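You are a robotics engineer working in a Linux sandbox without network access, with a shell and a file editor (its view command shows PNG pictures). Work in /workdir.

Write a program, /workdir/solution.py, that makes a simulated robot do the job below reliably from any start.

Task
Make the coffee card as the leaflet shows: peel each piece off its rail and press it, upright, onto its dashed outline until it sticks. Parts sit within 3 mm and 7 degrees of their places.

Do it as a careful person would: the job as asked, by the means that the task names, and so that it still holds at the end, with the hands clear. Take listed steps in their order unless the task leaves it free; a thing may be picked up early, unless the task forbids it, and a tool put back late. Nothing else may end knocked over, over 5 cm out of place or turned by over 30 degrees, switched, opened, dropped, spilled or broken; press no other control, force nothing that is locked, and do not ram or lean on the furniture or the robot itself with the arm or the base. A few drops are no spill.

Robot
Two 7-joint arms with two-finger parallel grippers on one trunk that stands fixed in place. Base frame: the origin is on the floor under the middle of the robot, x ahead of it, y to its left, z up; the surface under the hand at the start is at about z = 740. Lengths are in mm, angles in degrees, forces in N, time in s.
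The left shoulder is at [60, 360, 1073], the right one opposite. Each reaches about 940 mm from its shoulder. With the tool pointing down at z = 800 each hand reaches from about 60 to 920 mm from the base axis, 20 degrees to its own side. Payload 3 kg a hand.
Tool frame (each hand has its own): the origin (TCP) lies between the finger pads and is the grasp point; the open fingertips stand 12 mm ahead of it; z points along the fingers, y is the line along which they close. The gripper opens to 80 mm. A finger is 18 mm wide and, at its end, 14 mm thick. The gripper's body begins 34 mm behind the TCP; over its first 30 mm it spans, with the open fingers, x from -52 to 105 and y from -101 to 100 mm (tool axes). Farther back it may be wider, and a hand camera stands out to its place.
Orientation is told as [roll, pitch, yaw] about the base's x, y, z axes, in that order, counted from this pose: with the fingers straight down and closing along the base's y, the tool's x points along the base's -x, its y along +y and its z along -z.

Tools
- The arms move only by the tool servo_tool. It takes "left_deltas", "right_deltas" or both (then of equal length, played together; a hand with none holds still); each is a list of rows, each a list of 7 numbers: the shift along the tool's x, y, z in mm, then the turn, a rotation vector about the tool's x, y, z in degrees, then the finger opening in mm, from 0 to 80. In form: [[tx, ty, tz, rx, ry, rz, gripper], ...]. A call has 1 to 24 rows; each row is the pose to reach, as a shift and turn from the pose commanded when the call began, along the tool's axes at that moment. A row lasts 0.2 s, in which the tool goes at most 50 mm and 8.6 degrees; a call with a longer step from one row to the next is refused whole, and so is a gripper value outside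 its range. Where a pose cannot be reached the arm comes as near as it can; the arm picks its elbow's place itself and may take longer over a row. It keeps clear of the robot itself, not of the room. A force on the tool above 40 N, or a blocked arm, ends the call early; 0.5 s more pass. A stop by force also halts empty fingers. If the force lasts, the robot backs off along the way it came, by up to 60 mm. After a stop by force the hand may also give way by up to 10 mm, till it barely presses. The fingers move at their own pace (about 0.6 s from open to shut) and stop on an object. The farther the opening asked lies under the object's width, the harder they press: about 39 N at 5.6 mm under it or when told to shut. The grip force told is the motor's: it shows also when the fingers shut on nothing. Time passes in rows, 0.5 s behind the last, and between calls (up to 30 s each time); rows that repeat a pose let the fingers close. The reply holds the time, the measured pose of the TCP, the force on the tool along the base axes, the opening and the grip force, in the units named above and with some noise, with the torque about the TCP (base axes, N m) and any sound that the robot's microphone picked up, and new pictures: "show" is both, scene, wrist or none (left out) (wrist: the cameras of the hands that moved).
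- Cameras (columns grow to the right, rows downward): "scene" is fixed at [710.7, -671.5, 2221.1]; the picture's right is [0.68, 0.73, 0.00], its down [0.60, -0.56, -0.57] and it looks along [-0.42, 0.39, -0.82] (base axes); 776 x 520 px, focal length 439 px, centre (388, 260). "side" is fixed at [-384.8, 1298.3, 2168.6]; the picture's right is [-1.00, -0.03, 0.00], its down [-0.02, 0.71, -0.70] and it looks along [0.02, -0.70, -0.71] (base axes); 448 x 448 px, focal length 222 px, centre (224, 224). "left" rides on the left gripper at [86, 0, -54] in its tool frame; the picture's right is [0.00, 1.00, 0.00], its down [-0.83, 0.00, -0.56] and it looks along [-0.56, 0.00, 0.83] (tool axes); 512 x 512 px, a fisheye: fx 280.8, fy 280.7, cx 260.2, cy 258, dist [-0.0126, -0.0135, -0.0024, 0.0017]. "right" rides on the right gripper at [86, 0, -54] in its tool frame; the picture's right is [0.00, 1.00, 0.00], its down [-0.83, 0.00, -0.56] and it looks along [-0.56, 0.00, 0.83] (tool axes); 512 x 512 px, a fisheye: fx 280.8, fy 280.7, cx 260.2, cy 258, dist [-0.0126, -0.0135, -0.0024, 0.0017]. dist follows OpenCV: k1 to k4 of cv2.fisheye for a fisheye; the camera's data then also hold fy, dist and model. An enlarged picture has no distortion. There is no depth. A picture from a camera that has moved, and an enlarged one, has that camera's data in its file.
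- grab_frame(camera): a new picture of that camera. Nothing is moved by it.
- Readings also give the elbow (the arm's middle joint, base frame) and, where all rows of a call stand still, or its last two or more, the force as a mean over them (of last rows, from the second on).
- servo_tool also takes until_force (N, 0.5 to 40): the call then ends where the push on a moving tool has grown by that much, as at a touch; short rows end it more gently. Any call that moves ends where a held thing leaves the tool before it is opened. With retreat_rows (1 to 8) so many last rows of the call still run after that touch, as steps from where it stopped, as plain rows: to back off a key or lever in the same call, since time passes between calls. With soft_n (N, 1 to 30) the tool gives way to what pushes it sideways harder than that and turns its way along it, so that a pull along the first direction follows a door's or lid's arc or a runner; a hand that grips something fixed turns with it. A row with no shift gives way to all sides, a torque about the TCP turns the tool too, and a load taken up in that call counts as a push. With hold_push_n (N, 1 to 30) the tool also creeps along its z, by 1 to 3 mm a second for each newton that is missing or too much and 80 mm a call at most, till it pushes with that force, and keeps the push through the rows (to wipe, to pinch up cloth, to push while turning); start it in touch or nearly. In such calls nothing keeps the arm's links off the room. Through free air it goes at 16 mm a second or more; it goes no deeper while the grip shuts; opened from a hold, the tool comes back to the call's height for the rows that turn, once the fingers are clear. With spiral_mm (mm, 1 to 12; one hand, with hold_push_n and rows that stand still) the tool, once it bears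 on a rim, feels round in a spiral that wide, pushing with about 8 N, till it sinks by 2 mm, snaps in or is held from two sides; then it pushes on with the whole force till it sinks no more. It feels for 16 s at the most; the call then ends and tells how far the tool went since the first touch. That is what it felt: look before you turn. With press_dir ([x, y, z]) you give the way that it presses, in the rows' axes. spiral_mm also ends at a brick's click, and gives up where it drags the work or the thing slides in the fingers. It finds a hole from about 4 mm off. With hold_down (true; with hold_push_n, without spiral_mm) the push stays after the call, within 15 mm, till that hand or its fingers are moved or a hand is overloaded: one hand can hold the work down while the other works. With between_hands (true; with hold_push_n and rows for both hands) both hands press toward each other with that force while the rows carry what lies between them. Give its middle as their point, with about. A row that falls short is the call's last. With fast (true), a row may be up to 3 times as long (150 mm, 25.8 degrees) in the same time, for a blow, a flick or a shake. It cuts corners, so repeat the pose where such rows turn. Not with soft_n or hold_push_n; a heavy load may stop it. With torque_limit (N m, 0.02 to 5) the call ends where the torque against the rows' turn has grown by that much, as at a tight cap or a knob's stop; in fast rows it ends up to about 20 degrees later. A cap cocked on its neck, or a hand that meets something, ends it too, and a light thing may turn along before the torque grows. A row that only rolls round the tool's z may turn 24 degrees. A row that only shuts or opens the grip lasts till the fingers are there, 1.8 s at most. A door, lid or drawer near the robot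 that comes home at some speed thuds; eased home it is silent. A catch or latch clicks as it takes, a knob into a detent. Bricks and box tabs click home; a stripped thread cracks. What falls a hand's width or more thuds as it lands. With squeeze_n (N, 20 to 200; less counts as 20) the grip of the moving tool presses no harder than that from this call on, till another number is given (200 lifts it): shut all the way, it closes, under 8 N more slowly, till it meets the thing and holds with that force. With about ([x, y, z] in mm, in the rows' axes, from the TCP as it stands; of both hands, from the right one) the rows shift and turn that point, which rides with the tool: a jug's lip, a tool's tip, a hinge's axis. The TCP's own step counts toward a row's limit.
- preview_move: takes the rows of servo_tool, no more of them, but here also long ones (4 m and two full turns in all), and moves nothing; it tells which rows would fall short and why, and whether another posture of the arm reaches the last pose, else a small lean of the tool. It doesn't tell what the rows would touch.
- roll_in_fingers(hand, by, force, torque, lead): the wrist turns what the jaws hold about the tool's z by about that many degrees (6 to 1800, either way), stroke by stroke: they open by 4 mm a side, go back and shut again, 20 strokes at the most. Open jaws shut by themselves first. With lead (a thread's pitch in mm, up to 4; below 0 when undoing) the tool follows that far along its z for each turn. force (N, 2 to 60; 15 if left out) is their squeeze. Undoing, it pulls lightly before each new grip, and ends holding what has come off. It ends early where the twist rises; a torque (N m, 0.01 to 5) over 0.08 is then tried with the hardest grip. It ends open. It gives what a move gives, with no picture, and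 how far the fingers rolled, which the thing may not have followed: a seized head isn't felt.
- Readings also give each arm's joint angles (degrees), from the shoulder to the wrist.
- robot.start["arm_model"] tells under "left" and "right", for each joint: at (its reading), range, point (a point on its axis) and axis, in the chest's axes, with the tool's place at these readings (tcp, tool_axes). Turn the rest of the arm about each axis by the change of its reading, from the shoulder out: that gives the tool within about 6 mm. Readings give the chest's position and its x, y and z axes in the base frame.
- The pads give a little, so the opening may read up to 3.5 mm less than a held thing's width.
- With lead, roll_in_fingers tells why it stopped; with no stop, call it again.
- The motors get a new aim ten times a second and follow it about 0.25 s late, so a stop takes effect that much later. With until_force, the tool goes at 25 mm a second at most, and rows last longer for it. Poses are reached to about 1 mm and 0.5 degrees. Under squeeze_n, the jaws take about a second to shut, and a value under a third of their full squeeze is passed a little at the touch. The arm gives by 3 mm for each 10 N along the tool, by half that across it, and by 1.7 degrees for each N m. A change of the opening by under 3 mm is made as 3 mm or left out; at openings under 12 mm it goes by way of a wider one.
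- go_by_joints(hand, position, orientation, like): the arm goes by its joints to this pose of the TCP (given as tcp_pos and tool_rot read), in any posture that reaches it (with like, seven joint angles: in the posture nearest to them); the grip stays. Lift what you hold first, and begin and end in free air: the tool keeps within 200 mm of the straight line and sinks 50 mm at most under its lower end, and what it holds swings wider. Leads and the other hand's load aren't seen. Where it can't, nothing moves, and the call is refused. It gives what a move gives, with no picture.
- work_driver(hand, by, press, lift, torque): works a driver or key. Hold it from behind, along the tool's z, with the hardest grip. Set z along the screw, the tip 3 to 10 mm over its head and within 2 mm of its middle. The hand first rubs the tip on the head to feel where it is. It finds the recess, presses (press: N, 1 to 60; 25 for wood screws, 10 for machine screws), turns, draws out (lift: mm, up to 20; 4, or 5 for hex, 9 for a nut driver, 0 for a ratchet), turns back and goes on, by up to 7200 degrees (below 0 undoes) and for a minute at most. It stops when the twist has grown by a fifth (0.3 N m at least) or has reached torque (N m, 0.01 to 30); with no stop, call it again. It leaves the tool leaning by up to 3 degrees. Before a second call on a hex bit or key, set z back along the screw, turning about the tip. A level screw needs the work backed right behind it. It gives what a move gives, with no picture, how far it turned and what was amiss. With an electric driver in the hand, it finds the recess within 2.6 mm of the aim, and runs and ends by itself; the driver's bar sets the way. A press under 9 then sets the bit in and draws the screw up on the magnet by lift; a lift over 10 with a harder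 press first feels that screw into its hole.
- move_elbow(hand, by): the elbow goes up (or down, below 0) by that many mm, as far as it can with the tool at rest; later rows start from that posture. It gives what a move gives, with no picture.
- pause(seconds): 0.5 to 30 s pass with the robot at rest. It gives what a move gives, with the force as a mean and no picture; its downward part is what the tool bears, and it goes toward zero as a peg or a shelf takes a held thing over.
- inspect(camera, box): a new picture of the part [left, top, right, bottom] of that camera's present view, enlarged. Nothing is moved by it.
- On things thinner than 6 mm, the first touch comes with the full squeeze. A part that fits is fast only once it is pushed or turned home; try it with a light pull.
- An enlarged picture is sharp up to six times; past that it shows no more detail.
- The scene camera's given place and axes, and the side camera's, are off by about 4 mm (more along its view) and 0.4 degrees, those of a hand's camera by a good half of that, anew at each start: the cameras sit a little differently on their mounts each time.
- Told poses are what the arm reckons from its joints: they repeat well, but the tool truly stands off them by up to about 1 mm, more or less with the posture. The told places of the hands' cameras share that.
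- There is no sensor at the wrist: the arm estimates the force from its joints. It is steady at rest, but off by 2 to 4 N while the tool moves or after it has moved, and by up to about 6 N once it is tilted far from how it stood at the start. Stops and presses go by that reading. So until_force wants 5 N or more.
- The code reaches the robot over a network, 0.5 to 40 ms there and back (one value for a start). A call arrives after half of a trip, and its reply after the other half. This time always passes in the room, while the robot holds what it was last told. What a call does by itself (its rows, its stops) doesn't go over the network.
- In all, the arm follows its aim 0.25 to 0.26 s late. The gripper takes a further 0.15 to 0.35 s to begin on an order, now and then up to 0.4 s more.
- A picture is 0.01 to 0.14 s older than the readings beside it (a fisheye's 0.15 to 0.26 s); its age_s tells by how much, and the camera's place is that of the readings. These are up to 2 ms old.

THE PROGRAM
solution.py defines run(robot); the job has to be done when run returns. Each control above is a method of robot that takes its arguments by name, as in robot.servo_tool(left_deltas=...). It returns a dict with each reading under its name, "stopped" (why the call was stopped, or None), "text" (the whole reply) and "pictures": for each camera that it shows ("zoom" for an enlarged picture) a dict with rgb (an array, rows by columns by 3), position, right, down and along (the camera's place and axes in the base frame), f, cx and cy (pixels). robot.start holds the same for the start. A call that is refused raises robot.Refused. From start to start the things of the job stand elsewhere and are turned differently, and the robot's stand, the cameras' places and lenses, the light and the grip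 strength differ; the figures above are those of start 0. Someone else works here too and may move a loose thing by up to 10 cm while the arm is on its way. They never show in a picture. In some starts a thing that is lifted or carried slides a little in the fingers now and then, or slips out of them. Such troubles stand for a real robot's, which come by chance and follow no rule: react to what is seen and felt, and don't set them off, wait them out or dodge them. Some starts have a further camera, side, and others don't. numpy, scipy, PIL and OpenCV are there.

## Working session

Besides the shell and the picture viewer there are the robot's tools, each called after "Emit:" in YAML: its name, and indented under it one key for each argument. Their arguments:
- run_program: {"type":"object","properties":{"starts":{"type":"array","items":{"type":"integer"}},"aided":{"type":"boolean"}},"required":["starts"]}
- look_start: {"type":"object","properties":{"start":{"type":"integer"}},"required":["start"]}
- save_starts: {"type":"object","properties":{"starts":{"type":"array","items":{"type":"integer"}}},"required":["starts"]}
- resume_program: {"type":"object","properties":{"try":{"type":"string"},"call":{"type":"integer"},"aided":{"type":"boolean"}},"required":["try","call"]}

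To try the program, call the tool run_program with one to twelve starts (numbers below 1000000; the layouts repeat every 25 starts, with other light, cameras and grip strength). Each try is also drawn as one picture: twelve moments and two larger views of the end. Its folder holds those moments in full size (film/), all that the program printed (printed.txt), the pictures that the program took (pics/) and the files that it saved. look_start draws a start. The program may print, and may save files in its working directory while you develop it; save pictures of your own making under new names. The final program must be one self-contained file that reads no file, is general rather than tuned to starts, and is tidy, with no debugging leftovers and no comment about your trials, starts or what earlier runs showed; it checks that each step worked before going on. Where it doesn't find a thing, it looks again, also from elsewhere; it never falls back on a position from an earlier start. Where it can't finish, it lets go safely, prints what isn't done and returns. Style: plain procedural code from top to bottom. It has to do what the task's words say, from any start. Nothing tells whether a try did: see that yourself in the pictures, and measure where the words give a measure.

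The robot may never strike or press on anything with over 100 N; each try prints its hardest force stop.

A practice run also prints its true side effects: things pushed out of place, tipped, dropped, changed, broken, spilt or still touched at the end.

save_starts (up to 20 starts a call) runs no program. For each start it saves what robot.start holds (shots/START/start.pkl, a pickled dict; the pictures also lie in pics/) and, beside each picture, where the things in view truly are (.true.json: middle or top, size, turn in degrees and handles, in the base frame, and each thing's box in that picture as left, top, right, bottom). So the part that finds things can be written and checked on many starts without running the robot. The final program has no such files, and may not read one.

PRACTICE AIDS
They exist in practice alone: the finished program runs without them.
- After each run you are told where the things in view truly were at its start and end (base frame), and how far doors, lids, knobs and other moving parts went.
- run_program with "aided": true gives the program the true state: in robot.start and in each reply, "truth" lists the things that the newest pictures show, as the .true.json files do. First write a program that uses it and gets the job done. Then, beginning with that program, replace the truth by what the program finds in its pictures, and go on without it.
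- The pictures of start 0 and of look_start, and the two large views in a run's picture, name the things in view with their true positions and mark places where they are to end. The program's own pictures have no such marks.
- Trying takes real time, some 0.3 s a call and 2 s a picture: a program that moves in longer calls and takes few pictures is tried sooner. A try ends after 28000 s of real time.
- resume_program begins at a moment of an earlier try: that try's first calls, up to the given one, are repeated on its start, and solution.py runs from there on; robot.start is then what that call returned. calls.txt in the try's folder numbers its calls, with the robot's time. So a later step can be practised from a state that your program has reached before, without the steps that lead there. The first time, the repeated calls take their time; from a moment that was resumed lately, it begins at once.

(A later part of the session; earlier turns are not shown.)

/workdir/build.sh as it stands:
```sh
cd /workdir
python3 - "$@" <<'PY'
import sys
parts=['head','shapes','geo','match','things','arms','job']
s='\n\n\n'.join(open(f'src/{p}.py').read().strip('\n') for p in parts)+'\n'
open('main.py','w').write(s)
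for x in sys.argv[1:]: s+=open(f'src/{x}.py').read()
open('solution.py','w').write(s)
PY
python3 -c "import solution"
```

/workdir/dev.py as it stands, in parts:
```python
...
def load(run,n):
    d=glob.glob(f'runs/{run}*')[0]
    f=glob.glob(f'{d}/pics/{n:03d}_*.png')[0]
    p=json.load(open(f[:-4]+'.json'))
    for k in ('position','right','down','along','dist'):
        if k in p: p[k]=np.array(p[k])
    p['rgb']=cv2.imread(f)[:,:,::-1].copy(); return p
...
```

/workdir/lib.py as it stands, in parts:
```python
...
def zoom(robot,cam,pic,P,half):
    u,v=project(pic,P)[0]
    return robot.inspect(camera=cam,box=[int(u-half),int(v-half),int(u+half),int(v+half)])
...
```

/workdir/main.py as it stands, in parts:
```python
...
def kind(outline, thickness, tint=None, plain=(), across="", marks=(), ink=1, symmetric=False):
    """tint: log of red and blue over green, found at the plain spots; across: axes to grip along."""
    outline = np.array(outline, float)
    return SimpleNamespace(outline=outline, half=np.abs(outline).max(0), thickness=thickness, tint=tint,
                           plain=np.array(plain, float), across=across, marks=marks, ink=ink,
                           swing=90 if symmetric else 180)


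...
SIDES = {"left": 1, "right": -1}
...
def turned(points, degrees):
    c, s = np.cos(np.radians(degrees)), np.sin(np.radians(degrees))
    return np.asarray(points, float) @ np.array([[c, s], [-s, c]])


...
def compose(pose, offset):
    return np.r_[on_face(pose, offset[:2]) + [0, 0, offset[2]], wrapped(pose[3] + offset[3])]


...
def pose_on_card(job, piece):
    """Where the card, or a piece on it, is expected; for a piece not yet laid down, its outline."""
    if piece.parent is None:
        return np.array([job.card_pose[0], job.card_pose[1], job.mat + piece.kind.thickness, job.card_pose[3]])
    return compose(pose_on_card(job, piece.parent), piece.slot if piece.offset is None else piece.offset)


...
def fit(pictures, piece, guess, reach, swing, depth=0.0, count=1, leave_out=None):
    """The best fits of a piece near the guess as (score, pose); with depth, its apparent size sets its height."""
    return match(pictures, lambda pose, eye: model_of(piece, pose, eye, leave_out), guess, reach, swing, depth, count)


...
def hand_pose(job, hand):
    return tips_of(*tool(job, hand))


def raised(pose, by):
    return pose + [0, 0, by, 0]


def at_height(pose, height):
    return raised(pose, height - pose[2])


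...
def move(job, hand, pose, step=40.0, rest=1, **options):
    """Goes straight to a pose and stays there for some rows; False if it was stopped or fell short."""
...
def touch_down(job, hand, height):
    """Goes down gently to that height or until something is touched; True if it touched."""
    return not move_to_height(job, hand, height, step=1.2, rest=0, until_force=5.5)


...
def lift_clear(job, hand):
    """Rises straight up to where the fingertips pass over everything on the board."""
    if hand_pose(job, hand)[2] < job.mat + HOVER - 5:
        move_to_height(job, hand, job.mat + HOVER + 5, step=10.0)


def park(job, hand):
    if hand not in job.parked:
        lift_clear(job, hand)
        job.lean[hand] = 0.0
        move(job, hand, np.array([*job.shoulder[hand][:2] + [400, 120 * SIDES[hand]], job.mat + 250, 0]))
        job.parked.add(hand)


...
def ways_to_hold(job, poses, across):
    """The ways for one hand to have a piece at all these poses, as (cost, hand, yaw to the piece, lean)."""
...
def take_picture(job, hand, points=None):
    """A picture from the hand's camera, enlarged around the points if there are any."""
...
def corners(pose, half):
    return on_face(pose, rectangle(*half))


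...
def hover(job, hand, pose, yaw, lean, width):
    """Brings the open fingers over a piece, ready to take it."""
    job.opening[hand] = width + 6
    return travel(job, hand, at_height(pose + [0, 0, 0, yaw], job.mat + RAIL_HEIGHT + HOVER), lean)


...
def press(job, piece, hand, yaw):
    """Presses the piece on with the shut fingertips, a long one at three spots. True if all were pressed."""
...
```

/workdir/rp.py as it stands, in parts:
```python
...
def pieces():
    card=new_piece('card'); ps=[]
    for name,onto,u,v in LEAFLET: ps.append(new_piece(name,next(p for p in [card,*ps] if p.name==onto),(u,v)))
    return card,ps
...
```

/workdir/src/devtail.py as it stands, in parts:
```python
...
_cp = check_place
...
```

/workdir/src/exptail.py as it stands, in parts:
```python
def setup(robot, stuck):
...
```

```bash
cd /workdir; cat src/devtail.py; echo ------; cat src/exptail.py; echo ------; cat src/exp1.py; ls; ls runs | tail -30; ls start0 start0/pics
```

```text
# ======================= development only
import time as _time
_log = []
_J = [None]
def L(*a):
    t = _J[0].reading.get('clock', 0) if _J[0] else 0
    _log.append('%6.1f ' % t + ' '.join(str(np.round(x, 2).tolist()) if isinstance(x, (np.ndarray, float, np.floating)) else str(x) for x in a))
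    open('log.txt', 'a').write(_log[-1] + '\n')
_npic = [0]; _goal = [None]
_match = match
_last = [None]
def match(pictures, model_at, guess, reach, swing, depth, count=1):
    t = _time.process_time(); r = _match(pictures, model_at, guess, reach, swing, depth, count)
    _last[0] = ([round(float(f[0]), 2) for f in r], r[0][1], 'dz', r[0][1][2] - guess[2], 'guess', guess, 't %.1f' % (_time.process_time() - t))
    return r
_fit = fit
def fit(pictures, piece, *a, **k):
    r = _fit(pictures, piece, *a, **k)
    L('    fit', piece.name, 'pic', _npic[0], *_last[0])
    return r
_ll = looks_like
def looks_like(pictures, piece, pose):
    r = _ll(pictures, piece, pose)
    if not r and len(pictures) == 1: L('    colour rejected', piece.name)
    return r
_fh = find_held
def find_held(job, picture, piece, hand, held):
    r = _fh(job, picture, piece, hand, held)
    L('    held', piece.name, 'pic', _npic[0], 'shift', r - held, 'now', r)
    if not close_to(r, held, 2.5, 5): _ev('SLID(%.1f,%.1f,%.0f)' % tuple(relative(held, r)[[0, 1, 3]]))
    if r is held: _ev('HELD?')
    return r
_take = take_picture
def take_picture(job, hand, points=None):
    p = _take(job, hand, points); _npic[0] += 1
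    import pickle
    pickle.dump({k: v for k, v in p.items() if k != 'rgb'}, open('p%03d.pkl' % _npic[0], 'wb'))
    return p
_play = play
def play(job, hand, rows, **o):
    _J[0] = job
    ok = _play(job, hand, rows, **o); r = job.reading
    L('        ', hand[0], len(rows), np.round(hand_pose(job, hand), 1), 'err', np.round(hand_pose(job, hand) - _goal[0], 1) if _goal[0] is not None else '', 'F', r[hand + '_ft_force'], 'gap', r[hand + '_finger_gap'], r[hand + '_grip_force'], (r['stopped'] or '').replace('the force on the tool changed by as much as was asked', 'TOUCH').split('; the commanded')[0][:160], ('SOUND ' + str(r['sound'])) if r.get('sound') else '')
    return ok
_move = move
def move(job, hand, pose, step=40.0, rest=1, **o):
    _goal[0] = pose; return _move(job, hand, pose, step, rest, **o)
_sum = []
def _wrap(name, show):
    f = globals()[name]
    def g(*a, **k):
        _J[0] = a[0]; L(' ', name, '...'); r = f(*a, **k); L(' ', name, '=>', *show(a, r)); return r
    globals()[name] = g
def _ev(s):
    _sum.append(s); open('sum.txt', 'w').write(' '.join(_sum) + '\n'); return s
_wrap('calibrate', lambda a, r: (r, _last[0][0], a[0].mount_error[a[1]]))
_wrap('survey', lambda a, r: (r, _ev('S' if r else 'S!'), a[0].board, {k: len(v) for k, v in a[0].loose.items()}))
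_wrap('choose', lambda a, r: (_ev('\n' + a[1].name + ' ' + (('%s/%d/%d' % (r[1][0], r[2], r[3])) if r else 'NONE')),))
_wrap('pick_up', lambda a, r: (r, 'mat', a[0].mat, _ev('PICKFAIL') if r is None else ''))
_wrap('line_up', lambda a, r: (r, _ev('LINEFAIL') if r is None else ''))
_wrap('lay_down', lambda a, r: (r, _ev('LAYFAIL') if not r else ''))
_wrap('check_place', lambda a, r: (r, _ev('UNSEEN' if not r else '%.1f,%.1f,%.1f' % tuple((a[1].offset - a[1].slot)[[0, 1, 3]]))))
_wrap('press', lambda a, r: (r, _ev('P' if r else 'PRESSFAIL')))
_st = {}
_rp = release_pose
def release_pose(job, piece, held, hand):
    r = _rp(job, piece, held, hand); _st['goal'] = r; _st['slot'] = pose_on_card(job, piece); return r
_ld = lay_down
def lay_down(job, piece, held, hand, width):
    r = _ld(job, piece, held, hand, width); _st['tips'] = hand_pose(job, hand) if r else None; return r
_cp = check_place
def check_place(job, piece, hand):
    r = _cp(job, piece, hand)
    if r and _st.get('tips') is not None:
        g, t = _st['goal'], _st.pop('tips'); s1, s2, p = _st['slot'], compose(pose_on_card(job, piece.parent), piece.slot), pose_on_card(job, piece)
        T = lambda d: np.round(turned(d[:2], -g[3]) * [-1, 1], 2)
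        L('  ERR', piece.name.replace(' ', '_'), hand, round(g[3]), job.lean[hand], 'arm', *T(t - g), 'held', *T(p - compose(t, relative(g, s1))), 'parent', *T(s1 - s2), 'total', *T(p - s2), 'turn', wrapped(p[3] - s2[3]), 'dz', t[2] - g[2])
    return r
_run = run
def run(robot):
    t = _time.time()
    try:
        _run(robot)
        if 'after' in globals(): after(_J[0])
    finally:
        L('END real', _time.time() - t)
        print(' '.join(x.strip() for x in _sum if 'FAIL' in x or 'UNSEEN' in x or 'NONE' in x or x[0] in 'SH'))
------


def setup(robot, stuck):
    start = robot.start
    card = new_piece("card"); pieces = []
    for name, onto, u, v in LEAFLET:
        pieces.append(new_piece(name, next(piece for piece in [card, *pieces] if piece.name == onto), (u, v)))
    for p in pieces[:stuck]: p.stuck = True; p.offset = p.slot.copy()
    shoulder = {h: np.array([60., 360. * s, 1073.]) for h, s in SIDES.items()}
    job = SimpleNamespace(robot=robot, reading=start, shoulder=shoulder, card=card, pieces=pieces, card_pose=None,
                          loose={}, mat=751., board=np.array([700., 80, 751, -90]), parked=set(),
                          opening=dict.fromkeys(SIDES, 80.0), lean=dict.fromkeys(SIDES, 0.0), mount={}, mount_error={})
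    job.aim = {hand: tool(job, hand) for hand in SIDES}; _J[0] = job
    for hand in SIDES:
        park(job, hand); set_fingers(job, hand, 80); set_fingers(job, hand, 80); calibrate(job, hand)
    survey(job, 'left')
    return job


def grip_on_card(job, piece):
    pose = pose_on_card(job, piece)
    cost, hand, yaw, lean = min(ways_to_hold(job, [pose], piece.kind.across))
    width = 2 * piece.kind.half[1 if yaw % 180 == 0 else 0]
    hover(job, hand, pose, yaw, lean, width); _cp(job, piece, hand); pose = pose_on_card(job, piece)
    g = compose(pose, np.array([0, 0, 0, yaw]))
    move(job, hand, raised(g, 10), step=10.); move(job, hand, raised(g, 2), step=4.); touch_down(job, hand, g[2] - 8)
    g = at_height(g, hand_pose(job, hand)[2] + 0.2); move(job, hand, g, step=2.)
    set_fingers(job, hand, width + 2); set_fingers(job, hand, width - 2)
    return hand, g, width, pose


def lift_test(job, piece, ups=(0, 2, 4, 8)):
    hand, g, width, pose = grip_on_card(job, piece); out = []
    for up in ups:
        move(job, hand, raised(g, up), step=1., rest=3)
        take_picture(job, hand, corners(pose, piece.kind.half + 60))
        r = job.reading; out.append('%d: z%.1f F%.1f g%.0f p%d' % (up, hand_pose(job, hand)[2] - g[2], r[hand + '_ft_force'][2], r[hand + '_grip_force'], _npic[0]))
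    move(job, hand, g, step=1., rest=1); set_fingers(job, hand, width + 6); lift_clear(job, hand)
    print(piece.name, ' | '.join(out))


def shear_test(job, piece, label, steps=(0, 0.8, 1.6, 2.6, -0.8, -1.6, -2.6)):
    hand, g, width, pose = grip_on_card(job, piece); out = []; top = job.pieces[0]; base = None
    g = raised(g, 0.2); along = turned([0, 1], g[3])
    for d in steps:
        move(job, hand, compose(g, np.array([0, d, 0, 0])), step=0.5, rest=3)
        p = take_picture(job, hand, corners(pose, piece.kind.half + 60))
        sc, q = fit([p], top, pose_on_card(job, top) if base is None else base, 4, 2, leave_out=piece)[0]
        base = q if base is None else base
        out.append('%.1f: card %.1f F%.1f' % ((hand_pose(job, hand) - g)[:2] @ along, (q - base)[:2] @ along, np.array(job.reading[hand + '_ft_force'][:2]) @ along))
    move(job, hand, g, step=1., rest=1); set_fingers(job, hand, width + 6); lift_clear(job, hand)
    print(label, piece.name, ' | '.join(out))
------


def run(robot):
    job = setup(robot, 13)
    for i in (6, 11, 3, 5):
        shear_test(job, job.pieces[i], 'as left')
    lift_test(job, job.pieces[6], (0, 4)); shear_test(job, job.pieces[6], 'after lifting')
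    for hand in SIDES: park(job, hand)
body.py
build.sh
dev.py
errs.py
lib.py
main.py
mont.py
my
pics
replay.py
rp.py
runs
shapes_dev.py
shots
solution.py
src
src_019
start0
t10.py
t11.py
t12.py
t13.py
t14.py
t15.py
t16.py
t17.py
t18.py
t19.py
t2.py
t20.py
t21.py
t22.py
t23.py
t24.py
t25.py
t26.py
t27.py
t28.py
t3.py
t4.py
t5.py
t6.py
t7.py
t8.py
t9.py
t_pad.py
006_start0
007_start0
008_start0
009_start0
010_start0
011_start0
012_start0
013_start0
015_start0
016_start0
017_start0
018_start0
019_start0
019_start3
019_start4
019_start7
020_start0
020_start1
020_start12
020_start23
021_start1
021_start14
021_start2
021_start24
021_start5
021_start7
022_start2
023_start2
024_start2
025_start2
start0:
pics

start0/pics:
000_left.json
000_left.png
000_right.json
000_right.png
000_scene.json
000_scene.png
000_side.json
000_side.png
```

```bash
cd /workdir; sh build.sh devtail; ls runs/021_start2 | grep -v '^p[0-9]' ; cat runs/021_start2/printed.txt | head -40; cat start0/pics/000_scene.json | head -c 1500; ls shots | head -30; ls shots/0 shots/0/pics 2>/dev/null
```

```text
calls.txt
film
film.png
log.txt
pics
printed.txt
solution.py
sum.txt
LIFT heart 0.4(0.62) gap 10; banner 0.5(0.70) gap 14; steam 4.7(0.56) gap 14; oval 0.8(0.50) gap 25
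S
{"position": [710.7, -671.5, 2221.1], "right": [0.6792, 0.7339, 0.0], "down": [0.6028, -0.5579, -0.5704], "along": [-0.4186, 0.3874, -0.8214], "f": 438.6, "cx": 388.0, "cy": 260.0, "age_s": 0.024}0
1
10
11
12
13
14
15
16
17
18
19
2
20
21
22
23
24
25
26
27
28
29
3
30
31
32
33
34
35
shots/0:
pics
start.pkl

shots/0/pics:
000_left.json
000_left.png
000_left.true.json
000_right.json
000_right.png
000_right.true.json
000_scene.json
000_scene.png
000_scene.true.json
000_side.json
000_side.png
000_side.true.json
```

View /workdir/start0/pics/000_left.png

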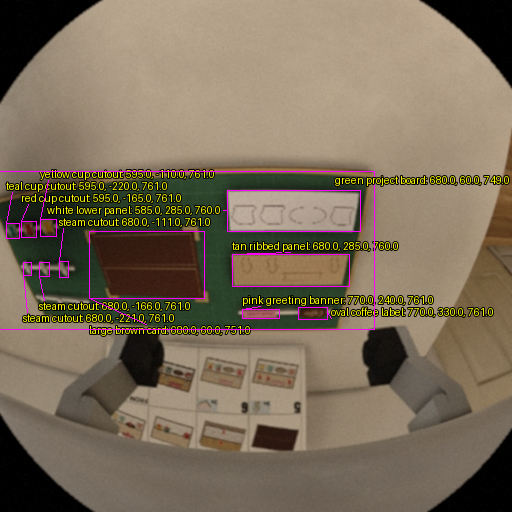

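```bash
cd /workdir; ls -lt my | head -60; ls runs; ls runs/001_start0/pics 2>/dev/null | head -30
```

```text
total 8680
-rw-r--r-- 1 agent agent 1294767 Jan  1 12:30 a.png
-rw-r--r-- 1 agent agent  106923 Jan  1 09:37 pl.pkl
-rw-r--r-- 1 agent agent 4285670 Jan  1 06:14 b.png
-rw-r--r-- 1 agent agent    1094 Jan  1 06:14 outl.pkl
-rw-r--r-- 1 agent agent    4126 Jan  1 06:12 padP.pkl
-rw-r--r-- 1 agent agent  786952 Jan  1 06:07 pad6.pkl
-rw-r--r-- 1 agent agent  786952 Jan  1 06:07 pad5.pkl
-rw-r--r-- 1 agent agent  786952 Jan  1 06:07 pad3.pkl
-rw-r--r-- 1 agent agent  786952 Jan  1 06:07 pad2.pkl
-rw-r--r-- 1 agent agent   14907 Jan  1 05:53 shapes.pkl
003_start0
004_start0
005_start0
006_start0
007_start0
008_start0
009_start0
010_start0
011_start0
012_start0
013_start0
015_start0
016_start0
017_start0
018_start0
019_start0
019_start3
019_start4
019_start7
020_start0
020_start1
020_start12
020_start23
021_start1
021_start14
021_start2
021_start24
021_start5
021_start7
022_start2
023_start2
024_start2
025_start2
```

```bash
cd /workdir; for r in 003 004 005; do echo $r; ls runs/${r}_start0/pics | head -30 | tr '\n' ' '; echo; done; python3 - <<'E'
import json
d=json.load(open('shots/0/pics/000_scene.true.json'))
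print(json.dumps(d)[:3500])
E
```

```text
003
000_left.json 000_left.png 000_right.json 000_right.png 000_scene.json 000_scene.png 000_side.json 000_side.png 002_left.json 002_left.png 003_zoom.json 003_zoom.png 004_left.json 004_left.png 006_left.json 006_left.png 007_zoom.json 007_zoom.png 008_left.json 008_left.png 009_zoom.json 009_zoom.png 012_right.json 012_right.png 013_zoom.json 013_zoom.png 014_right.json 014_right.png 015_zoom.json 015_zoom.png 
004
000_left.json 000_left.png 000_right.json 000_right.png 000_scene.json 000_scene.png 000_side.json 000_side.png 002_left.json 002_left.png 003_zoom.json 003_zoom.png 004_zoom.json 004_zoom.png 005_zoom.json 005_zoom.png 006_zoom.json 006_zoom.png 
005
000_left.json 000_left.png 000_right.json 000_right.png 000_scene.json 000_scene.png 000_side.json 000_side.png 006_left.json 006_left.png 007_zoom.json 007_zoom.png 008_left.json 008_left.png 009_zoom.json 009_zoom.png 020_left.json 020_left.png 021_left.json 021_left.png 022_left.json 022_left.png 023_left.json 023_left.png 025_left.json 025_left.png 026_left.json 026_left.png 028_left.json 028_left.png 
{"time_s": 0.0, "things": [{"name": "tan ribbed panel", "centre": [680.0, 285.0, 760.0], "size": [168.0, 56.0, 2.0], "yaw": -90.0, "tilt": 0, "foot_top_z": [759.0, 761.0], "box": [553, 316, 592, 355]}, {"name": "white lower panel", "centre": [585.0, 285.0, 760.0], "size": [168.0, 56.0, 2.0], "yaw": -90.0, "tilt": 0, "foot_top_z": [759.0, 761.0], "box": [532, 300, 570, 337]}, {"name": "red cup cutout", "centre": [595.0, -165.0, 761.0], "size": [32.0, 28.0, 3.0], "yaw": -90.0, "tilt": 0, "foot_top_z": [759.0, 762.0], "box": [469, 397, 480, 407]}, {"name": "steam cutout", "centre": [680.0, -166.0, 761.0], "size": [15.0, 29.0, 3.0], "yaw": -90.0, "tilt": 0, "foot_top_z":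 [759.0, 762.0], "box": [490, 418, 498, 426]}, {"name": "teal cup cutout", "centre": [595.0, -220.0, 761.0], "size": [32.0, 28.0, 3.0], "yaw": -90.0, "tilt": 0, "foot_top_z": [759.0, 762.0], "box": [458, 408, 469, 419]}, {"name": "steam cutout", "centre": [680.0, -221.0, 761.0], "size": [15.0, 29.0, 3.0], "yaw": -90.0, "tilt": 0, "foot_top_z": [759.0, 762.0], "box": [479, 430, 487, 438]}, {"name": "yellow cup cutout", "centre": [595.0, -110.0, 761.0], "size": [32.0, 28.0, 3.0], "yaw": -90.0, "tilt": 0, "foot_top_z": [759.0, 762.0], "box": [480, 386, 490, 396]}, {"name": "steam cutout", "centre": [680.0, -111.0, 761.0], "size": [15.0, 29.0, 3.0], "yaw": -90.0, "tilt": 0, "foot_top_z": [759.0, 762.0], "box": [501, 406, 509, 414]}, {"name": "oval coffee label", "centre": [770.0, 330.0, 761.0], "size": [50.0, 26.0, 3.0], "yaw": -90.0, "tilt": 0, "foot_top_z": [759.0, 762.0], "box": [597, 339, 607, 349]}, {"name": "pink greeting banner", "centre": [770.0, 240.0, 761.0], "size": [60.0, 16.0, 3.0], "yaw": -90.0, "tilt": 0, "foot_top_z": [759.0, 762.0], "box": [582, 353, 594, 367]}, {"name": "large brown card", "centre": [680.0, 60.0, 751.0], "size": [178.0, 127.0, 1.0], "yaw": -90.0, "tilt": 0, "foot_top_z": [751.0, 752.0], "box": [505, 348, 565, 408]}, {"name": "green project board", "centre": [680.0, 60.0, 749.0], "size": [660.0, 300.0, 19.0], "yaw": -90.0, "tilt": 0, "foot_top_z": [740.0, 759.0], "box": [438, 293, 624, 485]}]}
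```

```bash
cd /workdir; python3 - <<'E'
from PIL import Image
import glob
fs=sorted(glob.glob('runs/003_start0/pics/*zoom.png'))+sorted(glob.glob('runs/004_start0/pics/*zoom.png'))
print(fs)
W=400
sheet=Image.new('RGB',(W*4,W*((len(fs)+3)//4)))
for i,f in enumerate(fs):
    im=Image.open(f).convert('RGB'); im.thumbnail((W,W)); sheet.paste(im,((i%4)*W,(i//4)*W))
sheet.save('my/a.png')
E
```

```text
['runs/003_start0/pics/003_zoom.png', 'runs/003_start0/pics/007_zoom.png', 'runs/003_start0/pics/009_zoom.png', 'runs/003_start0/pics/013_zoom.png', 'runs/003_start0/pics/015_zoom.png', 'runs/004_start0/pics/003_zoom.png', 'runs/004_start0/pics/004_zoom.png', 'runs/004_start0/pics/005_zoom.png', 'runs/004_start0/pics/006_zoom.png']
```

View /workdir/my/a.png

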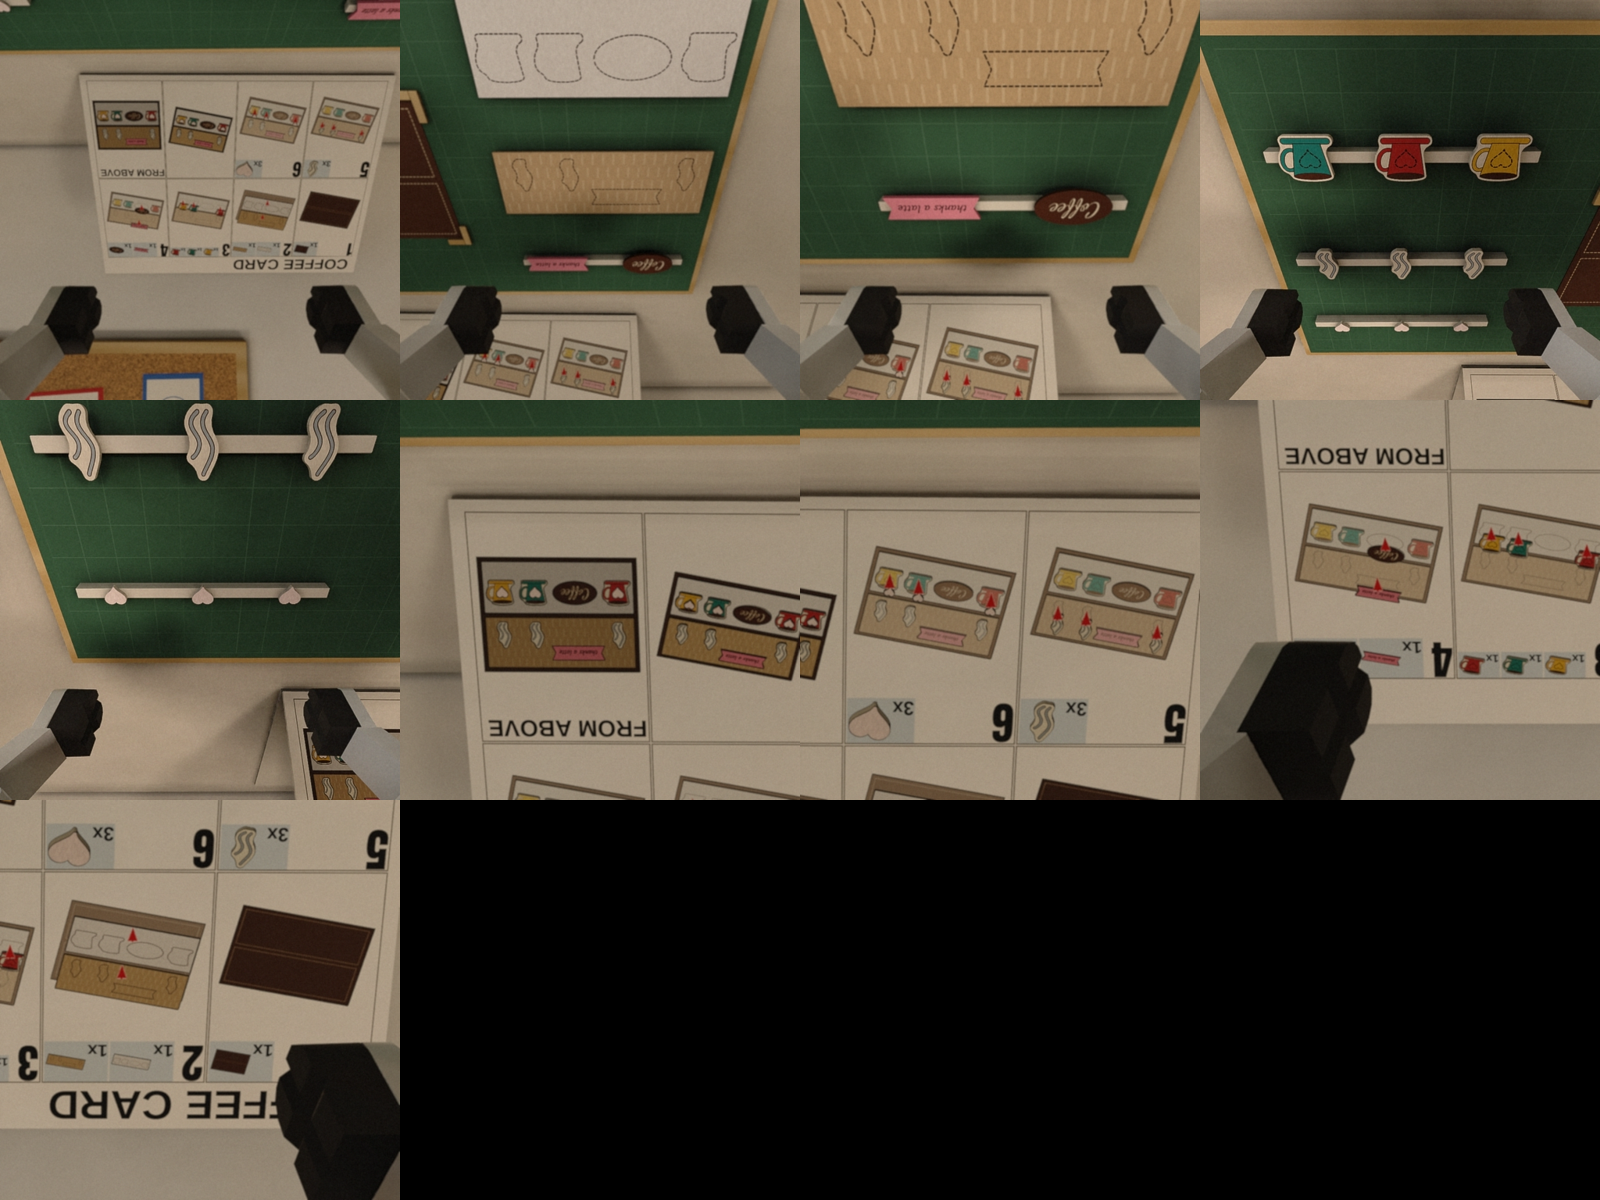

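```bash
cd /workdir; cat >> src/exptail.py <<'E'


def nudge_test(job, piece, label, sign=1, steps=(0, 2, 2.6, 3.0, 3.4, 3.8, 4.2, 4.6, 5.0, 5.5)):
    pose = pose_on_card(job, piece)
    cost, hand, yaw, lean = min(ways_to_hold(job, [pose], piece.kind.across))
    width = 2 * piece.kind.half[1 if yaw % 180 == 0 else 0]
    hover(job, hand, pose, yaw, lean, width); _cp(job, piece, hand); pose = pose_on_card(job, piece)
    g = compose(pose, np.array([0, 0, 0, yaw]))
    move(job, hand, raised(g, 10), step=10.); move(job, hand, raised(g, 2), step=4.); touch_down(job, hand, g[2] - 8)
    g = at_height(g, hand_pose(job, hand)[2] + 0.8); move(job, hand, g, step=2.)
    top = piece.parent if piece.parent.parent is None or piece.parent.parent.parent is None else piece.parent.parent
    base = pbase = None; along = turned([0, 1], g[3]); out = []
    if (along @ [1, 0] if abs(along[0]) > 0.5 else along[1]) < 0: sign = -sign
    along = along * sign
    for d in steps:
        move(job, hand, compose(g, np.array([0, sign * d, 0, 0])), step=0.5, rest=3)
        r = job.reading
        p = take_picture(job, hand, corners(pose, piece.kind.half + 50))
        sc, q = fit([p], top, pose_on_card(job, top) if base is None else base, 4, 2, leave_out=piece)[0]
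        sc2, w = fit([p], piece, pose if pbase is None else pbase, 5, 8)[0]
        if base is None: base, pbase, f0 = q, w, np.array(r[hand + '_ft_force'][:2]) @ along
        out.append('%.1f: pc %.1f card %.1f F%.1f' % ((hand_pose(job, hand) - g)[:2] @ along, (w - pbase)[:2] @ along, (q - base)[:2] @ along, np.array(r[hand + '_ft_force'][:2]) @ along))
    move(job, hand, compose(g, np.array([0, sign * (steps[-1] - 3), 0, 0])), step=1., rest=1); lift_clear(job, hand)
    _cp(job, piece, hand)
    print(label, piece.name, np.round(along), ' | '.join(out))
    return hand, yaw
E
cat > src/exp1.py <<'E'


def run(robot):
    job = setup(robot, 13)
    for i in (6, 5, 3, 8):
        p = job.pieces[i]
        hand, yaw = nudge_test(job, p, 'as left')
        nudge_test(job, p, 'back', -1)
        press(job, p, hand, yaw)
        nudge_test(job, p, 'pressed')
    for hand in SIDES: park(job, hand)
E
sh build.sh devtail exptail exp1; sed -n 410,420p runs/021_start2/calls.txt | cut -c1-150
```

```text
410 591.1 s servo_tool
411 594.0 s servo_tool
412 595.4 s servo_tool
413 596.5 s servo_tool
414 597.9 s servo_tool
415 597.9 s inspect
416 601.7 s servo_tool
417 605.6 s servo_tool
418 605.7 s inspect
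419 607.1 s servo_tool
420 609.0 s servo_tool
```

Emit:
resume_program:
  try: "021_start2"
  call: 416

```text
start 2: the program ran to its end; ended at 1021 s after 399 calls; force stops 0; side effects: none; picture: runs/026_start2/film.png
truly, at the start (base frame, mm): tan ribbed panel middle [680.0, 285.0, 760.0], turned -90.0 degrees; white lower panel middle [585.0, 285.0, 760.0], turned -90.0 degrees; red cup cutout middle [595.0, -165.0, 761.0], turned -90.0 degrees; steam cutout middle [680.0, -166.0, 761.0], turned -90.0 degrees; teal cup cutout middle [595.0, -220.0, 761.0], turned -90.0 degrees; steam cutout middle [680.0, -221.0, 761.0], turned -90.0 degrees; yellow cup cutout middle [595.0, -110.0, 761.0], turned -90.0 degrees; steam cutout middle [680.0, -111.0, 761.0], turned -90.0 degrees; oval coffee label middle [770.0, 330.0, 761.0], turned -90.0 degrees; pink greeting banner middle [770.0, 240.0, 761.0], turned -90.0 degrees; large brown card middle [680.0, 60.0, 751.0], turned -90.0 degrees; green project board middle [680.0, 60.0, 749.0], turned -90.0 degrees
truly, at the end (base frame, mm): tan ribbed panel middle [709.0, 61.0, 753.0], turned -90.0 degrees; white lower panel middle [647.0, 61.0, 753.0], turned -91.0 degrees; red cup cutout middle [654.0, 126.0, 755.0], turned -90.0 degrees; steam cutout middle [700.0, -2.0, 755.0], turned -90.0 degrees; small heart cutout middle [652.0, -2.0, 758.0], turned -90.0 degrees; teal cup cutout middle [654.0, 33.0, 755.0], turned -89.0 degrees; steam cutout middle [704.0, 34.0, 755.0], turned -92.0 degrees; small heart cutout middle [654.0, 35.0, 758.0], turned -88.0 degrees; yellow cup cutout middle [652.0, -4.0, 755.0], turned -90.0 degrees; steam cutout middle [701.0, 128.0, 755.0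], turned -90.0 degrees; small heart cutout middle [654.0, 128.0, 758.0], turned -90.0 degrees; oval coffee label middle [652.0, 80.0, 755.0], turned -90.0 degrees; pink greeting banner middle [720.0, 80.0, 755.0], turned -91.0 degrees
back banner [-1.  0.] -0.0: pc 0.0 card 0.0 F0.7 | 2.3: pc -0.1 card -0.2 F-1.6 | 2.3: pc -0.1 card -0.3 F-1.7 | 3.0: pc 0.1 card -0.0 F-1.8 | 3.5: pc 0.6 card -0.1 F-0.9 | 3.6: pc 0.6 card -0.2 F-0.9 | 4.3: pc 1.5 card -0.0 F-0.9 | 4.3: pc 1.5 card -0.0 F-0.9 | 5.0: pc 2.3 card 0.0 F-1.0 | 5.5: pc 2.9 card -0.1 F-1.5
pressed banner [ 1. -0.] 0.2: pc 0.0 card 0.0 F0.1 | 1.6: pc -0.1 card 0.0 F0.5 | 2.8: pc -0.1 card 0.0 F0.8 | 2.9: pc -0.0 card -0.0 F0.8 | 2.8: pc -0.1 card 0.0 F0.7 | 3.5: pc 0.3 card 0.2 F-2.3 | 3.5: pc 0.3 card 0.2 F-2.3 | 3.6: pc 0.4 card 0.2 F-3.3 | 5.8: pc 2.8 card 0.8 F0.8 | 5.8: pc 2.8 card 0.8 F0.8
as left teal cup [ 1. -0.] 0.4: pc 0.0 card 0.0 F0.3 | 2.1: pc -0.1 card -0.0 F0.1 | 2.1: pc -0.1 card -0.0 F0.2 | 2.5: pc -0.0 card 0.0 F-0.1 | 3.3: pc 0.0 card -0.0 F-1.0 | 4.3: pc 0.7 card -0.4 F-0.5 | 4.1: pc 0.9 card -0.5 F-0.4 | 4.6: pc 1.5 card -0.2 F-0.9 | 4.6: pc 1.7 card -0.2 F-0.9 | 5.6: pc 2.2 card -0.0 F-0.0
back teal cup [-1. -0.] -0.1: pc 0.0 card 0.0 F-2.4 | 1.4: pc 0.0 card 0.0 F-2.4 | 2.8: pc 0.8 card 0.6 F-1.8 | 3.0: pc 0.6 card 0.5 F-1.8 | 3.0: pc 0.6 card 0.5 F-1.8 | 3.6: pc 1.3 card 0.5 F-2.3 | 4.3: pc 2.0 card 0.3 F-2.8 | 4.3: pc 2.0 card 0.3 F-2.8 | 5.1: pc 2.6 card 0.3 F-2.5 | 5.8: pc 3.3 card 0.7 F-2.0
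pressed teal cup [1. 0.] 0.4: pc 0.0 card 0.0 F1.2 | 1.8: pc 0.1 card 0.1 F0.7 | 2.5: pc 0.0 card -0.0 F0.5 | 3.1: pc 0.2 card -0.0 F1.2 | 3.1: pc 0.2 card 0.0 F1.2 | 3.8: pc 1.0 card 0.7 F1.3 | 4.1: pc 1.0 card 0.7 F-0.7 | 4.4: pc 1.9 card 0.8 F0.6 | 4.4: pc 1.9 card 0.8 F0.6 | 6.0: pc 3.0 card 0.9 F-0.1
as left steam [0. 1.] -0.3: pc 0.0 card 0.0 F-0.0 | 2.4: pc -0.1 card 0.6 F0.5 | 2.4: pc -0.1 card 0.1 F0.4 | 3.6: pc 0.1 card 0.0 F0.0 | 3.6: pc 0.2 card 0.3 F0.0 | 3.6: pc 0.2 card 0.0 F0.0 | 4.2: pc 0.1 card 0.2 F-0.2 | 4.2: pc 0.1 card 0.2 F-0.2 | 4.9: pc 0.1 card -0.1 F0.7 | 6.0: pc 0.1 card 0.2 F0.7
back steam [-0. -1.] -0.0: pc 0.0 card 0.0 F0.5 | 2.0: pc 0.0 card -0.0 F-1.2 | 2.6: pc 0.1 card -0.1 F-1.1 | 2.7: pc 0.1 card -0.1 F-1.1 | 3.5: pc 0.8 card 0.3 F-1.1 | 3.9: pc 0.4 card -0.5 F-0.8 | 4.5: pc 0.4 card 0.3 F-1.2 | 4.5: pc 0.4 card 0.4 F-1.2 | 5.4: pc 0.3 card 0.6 F-1.2 | 5.4: pc 0.3 card 0.6 F-1.2
pressed steam [0. 1.] 0.1: pc 0.0 card 0.0 F0.1 | 1.6: pc -0.0 card -0.2 F-0.3 | 2.9: pc 0.1 card 0.1 F-0.4 | 2.9: pc 0.1 card 0.4 F-0.5 | 2.9: pc 0.1 card 0.0 F0.6 | 4.2: pc 0.3 card -0.0 F1.1 | 4.1: pc 0.3 card 0.0 F1.0 | 4.2: pc 0.3 card 0.3 F0.6 | 4.2: pc 0.3 card 0.3 F0.6 | 5.8: pc 0.4 card 0.3 F0.8
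```

```bash
cd /workdir; cat runs/026_start2/printed.txt
```

```text
as left oval [ 1. -0.] 0.4: pc 0.0 card 0.0 F1.4 | 1.8: pc 0.0 card -0.1 F2.2 | 1.8: pc 0.0 card -0.1 F2.1 | 3.0: pc 0.4 card 0.1 F1.8 | 3.0: pc 0.3 card 0.1 F1.6 | 3.8: pc 0.8 card 0.6 F2.0 | 4.3: pc 1.0 card 0.9 F1.5 | 4.3: pc 1.1 card 1.0 F1.4 | 4.4: pc 1.1 card 1.1 F-0.6 | 4.5: pc 1.2 card 1.1 F-1.4
back oval [-1.  0.] -0.2: pc 0.0 card 0.0 F-0.4 | 2.0: pc -0.1 card -0.0 F-0.6 | 2.7: pc 0.2 card 0.1 F-0.1 | 2.7: pc 0.2 card 0.1 F0.0 | 3.5: pc 0.9 card 0.8 F-0.6 | 4.2: pc 1.5 card 1.1 F-0.8 | 4.2: pc 1.3 card 0.7 F-0.7 | 4.2: pc 1.3 card 0.7 F-0.9 | 5.6: pc 2.9 card 0.7 F-0.9 | 5.6: pc 3.0 card 0.8 F-0.9
pressed oval [1. 0.] 0.0: pc 0.0 card 0.0 F-0.1 | 1.6: pc -0.2 card -0.1 F-0.5 | 2.9: pc -0.0 card -0.0 F-0.7 | 2.9: pc -0.1 card -0.0 F-0.6 | 3.5: pc 0.2 card 0.1 F-0.9 | 3.5: pc 0.2 card 0.1 F-0.9 | 4.3: pc 1.3 card -0.1 F-1.1 | 4.7: pc 1.6 card -0.0 F-0.4 | 4.7: pc 1.7 card 0.0 F-0.5 | 5.3: pc 2.0 card -0.1 F-0.9
as left banner [ 1. -0.] 0.1: pc 0.0 card 0.0 F-1.0 | 2.2: pc 0.1 card 0.2 F-0.8 | 2.2: pc 0.2 card 0.3 F-0.7 | 2.9: pc -0.0 card 0.0 F-0.6 | 2.9: pc -0.0 card 0.0 F-0.6 | 3.7: pc 0.1 card 0.0 F-0.3 | 3.7: pc 0.1 card 0.0 F-0.4 | 4.5: pc 1.0 card 0.7 F-0.1 | 5.1: pc 1.6 card 0.0 F-0.8 | 5.1: pc 1.6 card -0.0 F-0.9
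back banner [-1.  0.] -0.0: pc 0.0 card 0.0 F0.7 | 2.3: pc -0.1 card -0.2 F-1.6 | 2.3: pc -0.1 card -0.3 F-1.7 | 3.0: pc 0.1 card -0.0 F-1.8 | 3.5: pc 0.6 card -0.1 F-0.9 | 3.6: pc 0.6 card -0.2 F-0.9 | 4.3: pc 1.5 card -0.0 F-0.9 | 4.3: pc 1.5 card -0.0 F-0.9 | 5.0: pc 2.3 card 0.0 F-1.0 | 5.5: pc 2.9 card -0.1 F-1.5
pressed banner [ 1. -0.] 0.2: pc 0.0 card 0.0 F0.1 | 1.6: pc -0.1 card 0.0 F0.5 | 2.8: pc -0.1 card 0.0 F0.8 | 2.9: pc -0.0 card -0.0 F0.8 | 2.8: pc -0.1 card 0.0 F0.7 | 3.5: pc 0.3 card 0.2 F-2.3 | 3.5: pc 0.3 card 0.2 F-2.3 | 3.6: pc 0.4 card 0.2 F-3.3 | 5.8: pc 2.8 card 0.8 F0.8 | 5.8: pc 2.8 card 0.8 F0.8
as left teal cup [ 1. -0.] 0.4: pc 0.0 card 0.0 F0.3 | 2.1: pc -0.1 card -0.0 F0.1 | 2.1: pc -0.1 card -0.0 F0.2 | 2.5: pc -0.0 card 0.0 F-0.1 | 3.3: pc 0.0 card -0.0 F-1.0 | 4.3: pc 0.7 card -0.4 F-0.5 | 4.1: pc 0.9 card -0.5 F-0.4 | 4.6: pc 1.5 card -0.2 F-0.9 | 4.6: pc 1.7 card -0.2 F-0.9 | 5.6: pc 2.2 card -0.0 F-0.0
back teal cup [-1. -0.] -0.1: pc 0.0 card 0.0 F-2.4 | 1.4: pc 0.0 card 0.0 F-2.4 | 2.8: pc 0.8 card 0.6 F-1.8 | 3.0: pc 0.6 card 0.5 F-1.8 | 3.0: pc 0.6 card 0.5 F-1.8 | 3.6: pc 1.3 card 0.5 F-2.3 | 4.3: pc 2.0 card 0.3 F-2.8 | 4.3: pc 2.0 card 0.3 F-2.8 | 5.1: pc 2.6 card 0.3 F-2.5 | 5.8: pc 3.3 card 0.7 F-2.0
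pressed teal cup [1. 0.] 0.4: pc 0.0 card 0.0 F1.2 | 1.8: pc 0.1 card 0.1 F0.7 | 2.5: pc 0.0 card -0.0 F0.5 | 3.1: pc 0.2 card -0.0 F1.2 | 3.1: pc 0.2 card 0.0 F1.2 | 3.8: pc 1.0 card 0.7 F1.3 | 4.1: pc 1.0 card 0.7 F-0.7 | 4.4: pc 1.9 card 0.8 F0.6 | 4.4: pc 1.9 card 0.8 F0.6 | 6.0: pc 3.0 card 0.9 F-0.1
as left steam [0. 1.] -0.3: pc 0.0 card 0.0 F-0.0 | 2.4: pc -0.1 card 0.6 F0.5 | 2.4: pc -0.1 card 0.1 F0.4 | 3.6: pc 0.1 card 0.0 F0.0 | 3.6: pc 0.2 card 0.3 F0.0 | 3.6: pc 0.2 card 0.0 F0.0 | 4.2: pc 0.1 card 0.2 F-0.2 | 4.2: pc 0.1 card 0.2 F-0.2 | 4.9: pc 0.1 card -0.1 F0.7 | 6.0: pc 0.1 card 0.2 F0.7
back steam [-0. -1.] -0.0: pc 0.0 card 0.0 F0.5 | 2.0: pc 0.0 card -0.0 F-1.2 | 2.6: pc 0.1 card -0.1 F-1.1 | 2.7: pc 0.1 card -0.1 F-1.1 | 3.5: pc 0.8 card 0.3 F-1.1 | 3.9: pc 0.4 card -0.5 F-0.8 | 4.5: pc 0.4 card 0.3 F-1.2 | 4.5: pc 0.4 card 0.4 F-1.2 | 5.4: pc 0.3 card 0.6 F-1.2 | 5.4: pc 0.3 card 0.6 F-1.2
pressed steam [0. 1.] 0.1: pc 0.0 card 0.0 F0.1 | 1.6: pc -0.0 card -0.2 F-0.3 | 2.9: pc 0.1 card 0.1 F-0.4 | 2.9: pc 0.1 card 0.4 F-0.5 | 2.9: pc 0.1 card 0.0 F0.6 | 4.2: pc 0.3 card -0.0 F1.1 | 4.1: pc 0.3 card 0.0 F1.0 | 4.2: pc 0.3 card 0.3 F0.6 | 4.2: pc 0.3 card 0.3 F0.6 | 5.8: pc 0.4 card 0.3 F0.8
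```

```bash
cd /workdir; grep -n "check_place =>" runs/026_start2/log.txt | cut -c1-100; grep -n "fit steam" runs/026_start2/log.txt | sed -n 1,3p | cut -c1-160; awk '/fit steam/ && !f {f=1} f' runs/026_start2/log.txt | sed -n 1,40p | cut -c1-170
```

```text
20: 616.5   check_place => True -0.6,-0.6,0.1
61: 643.6   check_place => True -0.8,-0.5,-0.4
67: 645.8   check_place => True -0.7,-0.6,0.1
108: 672.8   check_place => True -0.8,-2.7,1.0
124: 687.0   check_place => True -0.8,-2.7,0.9
165: 714.3   check_place => True -1.2,-0.5,-0.1
171: 716.6   check_place => True 0.2,-0.5,-0.3
212: 743.6   check_place => True 0.1,-0.0,0.0
218: 745.6   check_place => True 0.3,-0.1,-0.2
259: 773.0   check_place => True 0.6,-3.3,-0.5
276: 789.2   check_place => True 0.6,-3.1,-0.4
317: 816.2   check_place => True 0.2,-1.1,-0.5
323: 818.7   check_place => True 0.2,0.1,0.3
364: 845.9   check_place => True 0.4,2.4,0.6
370: 848.1   check_place => True 0.4,2.4,0.7
411: 875.0   check_place => True 0.6,-0.2,1.8
427: 888.6   check_place => True 0.7,-0.2,1.7
468: 915.8   check_place => True 0.3,1.8,1.6
474: 920.1   check_place => True 0.5,3.6,-1.5
515: 946.4   check_place => True 0.6,3.6,-1.6
521: 948.4   check_place => True 0.6,3.6,-1.6
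562: 974.2   check_place => True 0.5,3.6,-1.5
579: 990.3   check_place => True 0.6,3.5,-1.6
620:1016.7   check_place => True 0.6,3.6,-1.5
473: 920.1     fit steam pic 116 [0.93] [703.77, 34.6, 757.0, -91.7] dz 0.0 guess [700.22, 35.16, 757.0, -90.25] t 0.1
481: 927.3     fit steam pic 117 [0.82] [702.8, 34.43, 757.0, -92.29] dz 0.0 guess [703.77, 34.6, 757.0, -91.7] t 0.1
484: 929.8     fit steam pic 118 [0.83] [703.11, 34.3, 757.0, -92.01] dz 0.0 guess [702.8, 34.43, 757.0, -92.29] t 0.1
 920.1     fit steam pic 116 [0.93] [703.77, 34.6, 757.0, -91.7] dz 0.0 guess [700.22, 35.16, 757.0, -90.25] t 0.1
 920.1   check_place => True 0.5,3.6,-1.5
 921.9          l 3 [703.7, 34.3, 767.0, -1.5] err [-0.1, -0.3, 0.0, 0.2] F [-1.2, -0.3, -1.2] gap 21.9 0.0  
 923.2          l 4 [704.1, 34.1, 759.2, -1.5] err [0.3, -0.5, 0.2, 0.2] F [0.2, -0.4, -0.3] gap 21.9 0.2  
 925.1          l 9 [704.0, 34.2, 756.1, -1.5] err [0.1, -0.3, 7.1, 0.2] F [-0.8, 0.2, 0.5] gap 22.0 0.5 stopped in row 7 (left hand): TOUCH 
 926.0          l 2 [704.0, 34.3, 756.2, -1.5] err [0.2, -0.3, -0.7, 0.2] F [-0.7, -0.1, -0.1] gap 21.9 0.1  
 927.3          l 4 [704.0, 34.3, 756.2, -1.5] err [0.2, -0.3, -0.7, 0.2] F [-0.7, 0.0, -0.1] gap 22.0 0.0  
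 927.3     fit tan panel pic 117 [0.74] [708.57, 60.02, 754.0, -90.13] dz 0.0 guess [708.93, 61.72, 754.0, -90.25] t 0.2
 927.3     fit steam pic 117 [0.82] [702.8, 34.43, 757.0, -92.29] dz 0.0 guess [703.77, 34.6, 757.0, -91.7] t 0.1
 929.8          l 8 [703.9, 37.0, 757.3, -1.5] err [0.1, 0.4, 0.4, 0.2] F [0.0, 0.5, 0.0] gap 21.9 0.1  
 929.8     fit tan panel pic 118 [0.77] [708.83, 60.64, 754.0, -90.13] dz 0.0 guess [708.57, 60.02, 754.0, -90.13] t 0.2
 929.8     fit steam pic 118 [0.83] [703.11, 34.3, 757.0, -92.01] dz 0.0 guess [702.8, 34.43, 757.0, -92.29] t 0.1
 931.6          l 5 [703.9, 37.0, 757.2, -1.5] err [0.0, -0.2, 0.3, 0.2] F [0.1, 0.4, -0.1] gap 21.9 0.2  
 931.6     fit tan panel pic 119 [0.77] [708.8, 60.11, 754.0, -90.1] dz 0.0 guess [708.57, 60.02, 754.0, -90.13] t 0.2
 931.6     fit steam pic 119 [0.84] [703.0, 34.31, 757.0, -92.02] dz 0.0 guess [702.8, 34.43, 757.0, -92.29] t 0.1
 933.2          l 4 [704.1, 38.2, 757.1, -1.5] err [0.2, 0.6, 0.2, 0.2] F [0.6, 0.0, 0.3] gap 21.9 0.0  
 933.2     fit tan panel pic 120 [0.76] [708.72, 60.04, 754.0, -90.24] dz 0.0 guess [708.57, 60.02, 754.0, -90.13] t 0.2
 933.2     fit steam pic 120 [0.82] [702.93, 34.5, 757.0, -92.02] dz 0.0 guess [702.8, 34.43, 757.0, -92.29] t 0.1
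 934.8          l 4 [704.1, 38.2, 757.1, -1.5] err [0.2, 0.2, 0.2, 0.2] F [0.8, 0.0, 0.4] gap 21.9 0.1  
 934.8     fit tan panel pic 121 [0.77] [708.83, 60.27, 754.0, -90.13] dz 0.0 guess [708.57, 60.02, 754.0, -90.13] t 0.2
 934.8     fit steam pic 121 [0.83] [703.09, 34.58, 757.0, -92.04] dz 0.0 guess [702.8, 34.43, 757.0, -92.29] t 0.1
 936.4          l 4 [704.1, 38.2, 757.1, -1.5] err [0.2, -0.2, 0.2, 0.2] F [0.7, 0.0, 0.4] gap 21.9 0.0  
 936.4     fit tan panel pic 122 [0.76] [708.73, 60.05, 754.0, -90.24] dz 0.0 guess [708.57, 60.02, 754.0, -90.13] t 0.2
 936.4     fit steam pic 122 [0.84] [702.95, 34.58, 757.0, -92.1] dz 0.0 guess [702.8, 34.43, 757.0, -92.29] t 0.1
 938.0          l 4 [703.4, 38.8, 757.2, -1.5] err [-0.5, 0.0, 0.3, 0.2] F [0.3, -0.2, 0.0] gap 21.9 0.1  
 938.0     fit tan panel pic 123 [0.76] [708.77, 60.16, 754.0, -90.07] dz 0.0 guess [708.57, 60.02, 754.0, -90.13] t 0.2
 938.0     fit steam pic 123 [0.83] [702.94, 34.5, 757.0, -92.22] dz 0.0 guess [702.8, 34.43, 757.0, -92.29] t 0.1
 939.7          l 4 [703.4, 38.8, 757.2, -1.5] err [-0.5, -0.4, 0.3, 0.2] F [0.3, -0.2, -0.1] gap 21.9 0.0  
 939.7     fit tan panel pic 124 [0.76] [708.79, 60.2, 754.0, -90.08] dz 0.0 guess [708.57, 60.02, 754.0, -90.13] t 0.2
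 939.7     fit steam pic 124 [0.82] [702.94, 34.52, 757.0, -92.65] dz 0.0 guess [702.8, 34.43, 757.0, -92.29] t 0.1
 941.5          l 5 [704.1, 39.5, 756.9, -1.5] err [0.2, -0.1, -0.0, 0.2] F [-0.2, 0.7, 0.0] gap 21.9 0.1  
 941.5     fit tan panel pic 125 [0.75] [708.71, 59.95, 754.0, -90.23] dz 0.0 guess [708.57, 60.02, 754.0, -90.13] t 0.2
 941.5     fit steam pic 125 [0.8] [702.92, 34.56, 757.0, -92.38] dz 0.0 guess [702.8, 34.43, 757.0, -92.29] t 0.1
 943.3          l 5 [703.3, 40.6, 757.3, -1.5] err [-0.6, 0.5, 0.4, 0.2] F [0.7, 0.7, -0.1] gap 21.9 0.0  
 943.3     fit tan panel pic 126 [0.74] [708.6, 60.18, 754.0, -90.13] dz 0.0 guess [708.57, 60.02, 754.0, -90.13] t 0.2
 943.3     fit steam pic 126 [0.8] [702.77, 34.54, 757.0, -92.45] dz 0.0 guess [702.8, 34.43, 757.0, -92.29] t 0.1
 945.1          l 5 [704.0, 37.2, 756.4, -1.5] err [0.2, 0.1, -0.5, 0.2] F [0.0, 1.4, -0.4] gap 22.0 0.1  
 946.4          l 4 [703.9, 37.2, 780.9, -1.5] err [0.0, 0.1, -0.1, 0.2] F [0.0, 0.8, -1.3] gap 21.9 0.1  
 946.4   check_place ...
 946.4     fit tan panel pic 127 [0.76] [708.68, 61.67, 754.0, -90.24] dz 0.0 guess [708.93, 61.72, 754.0, -90.25] t 0.2
```

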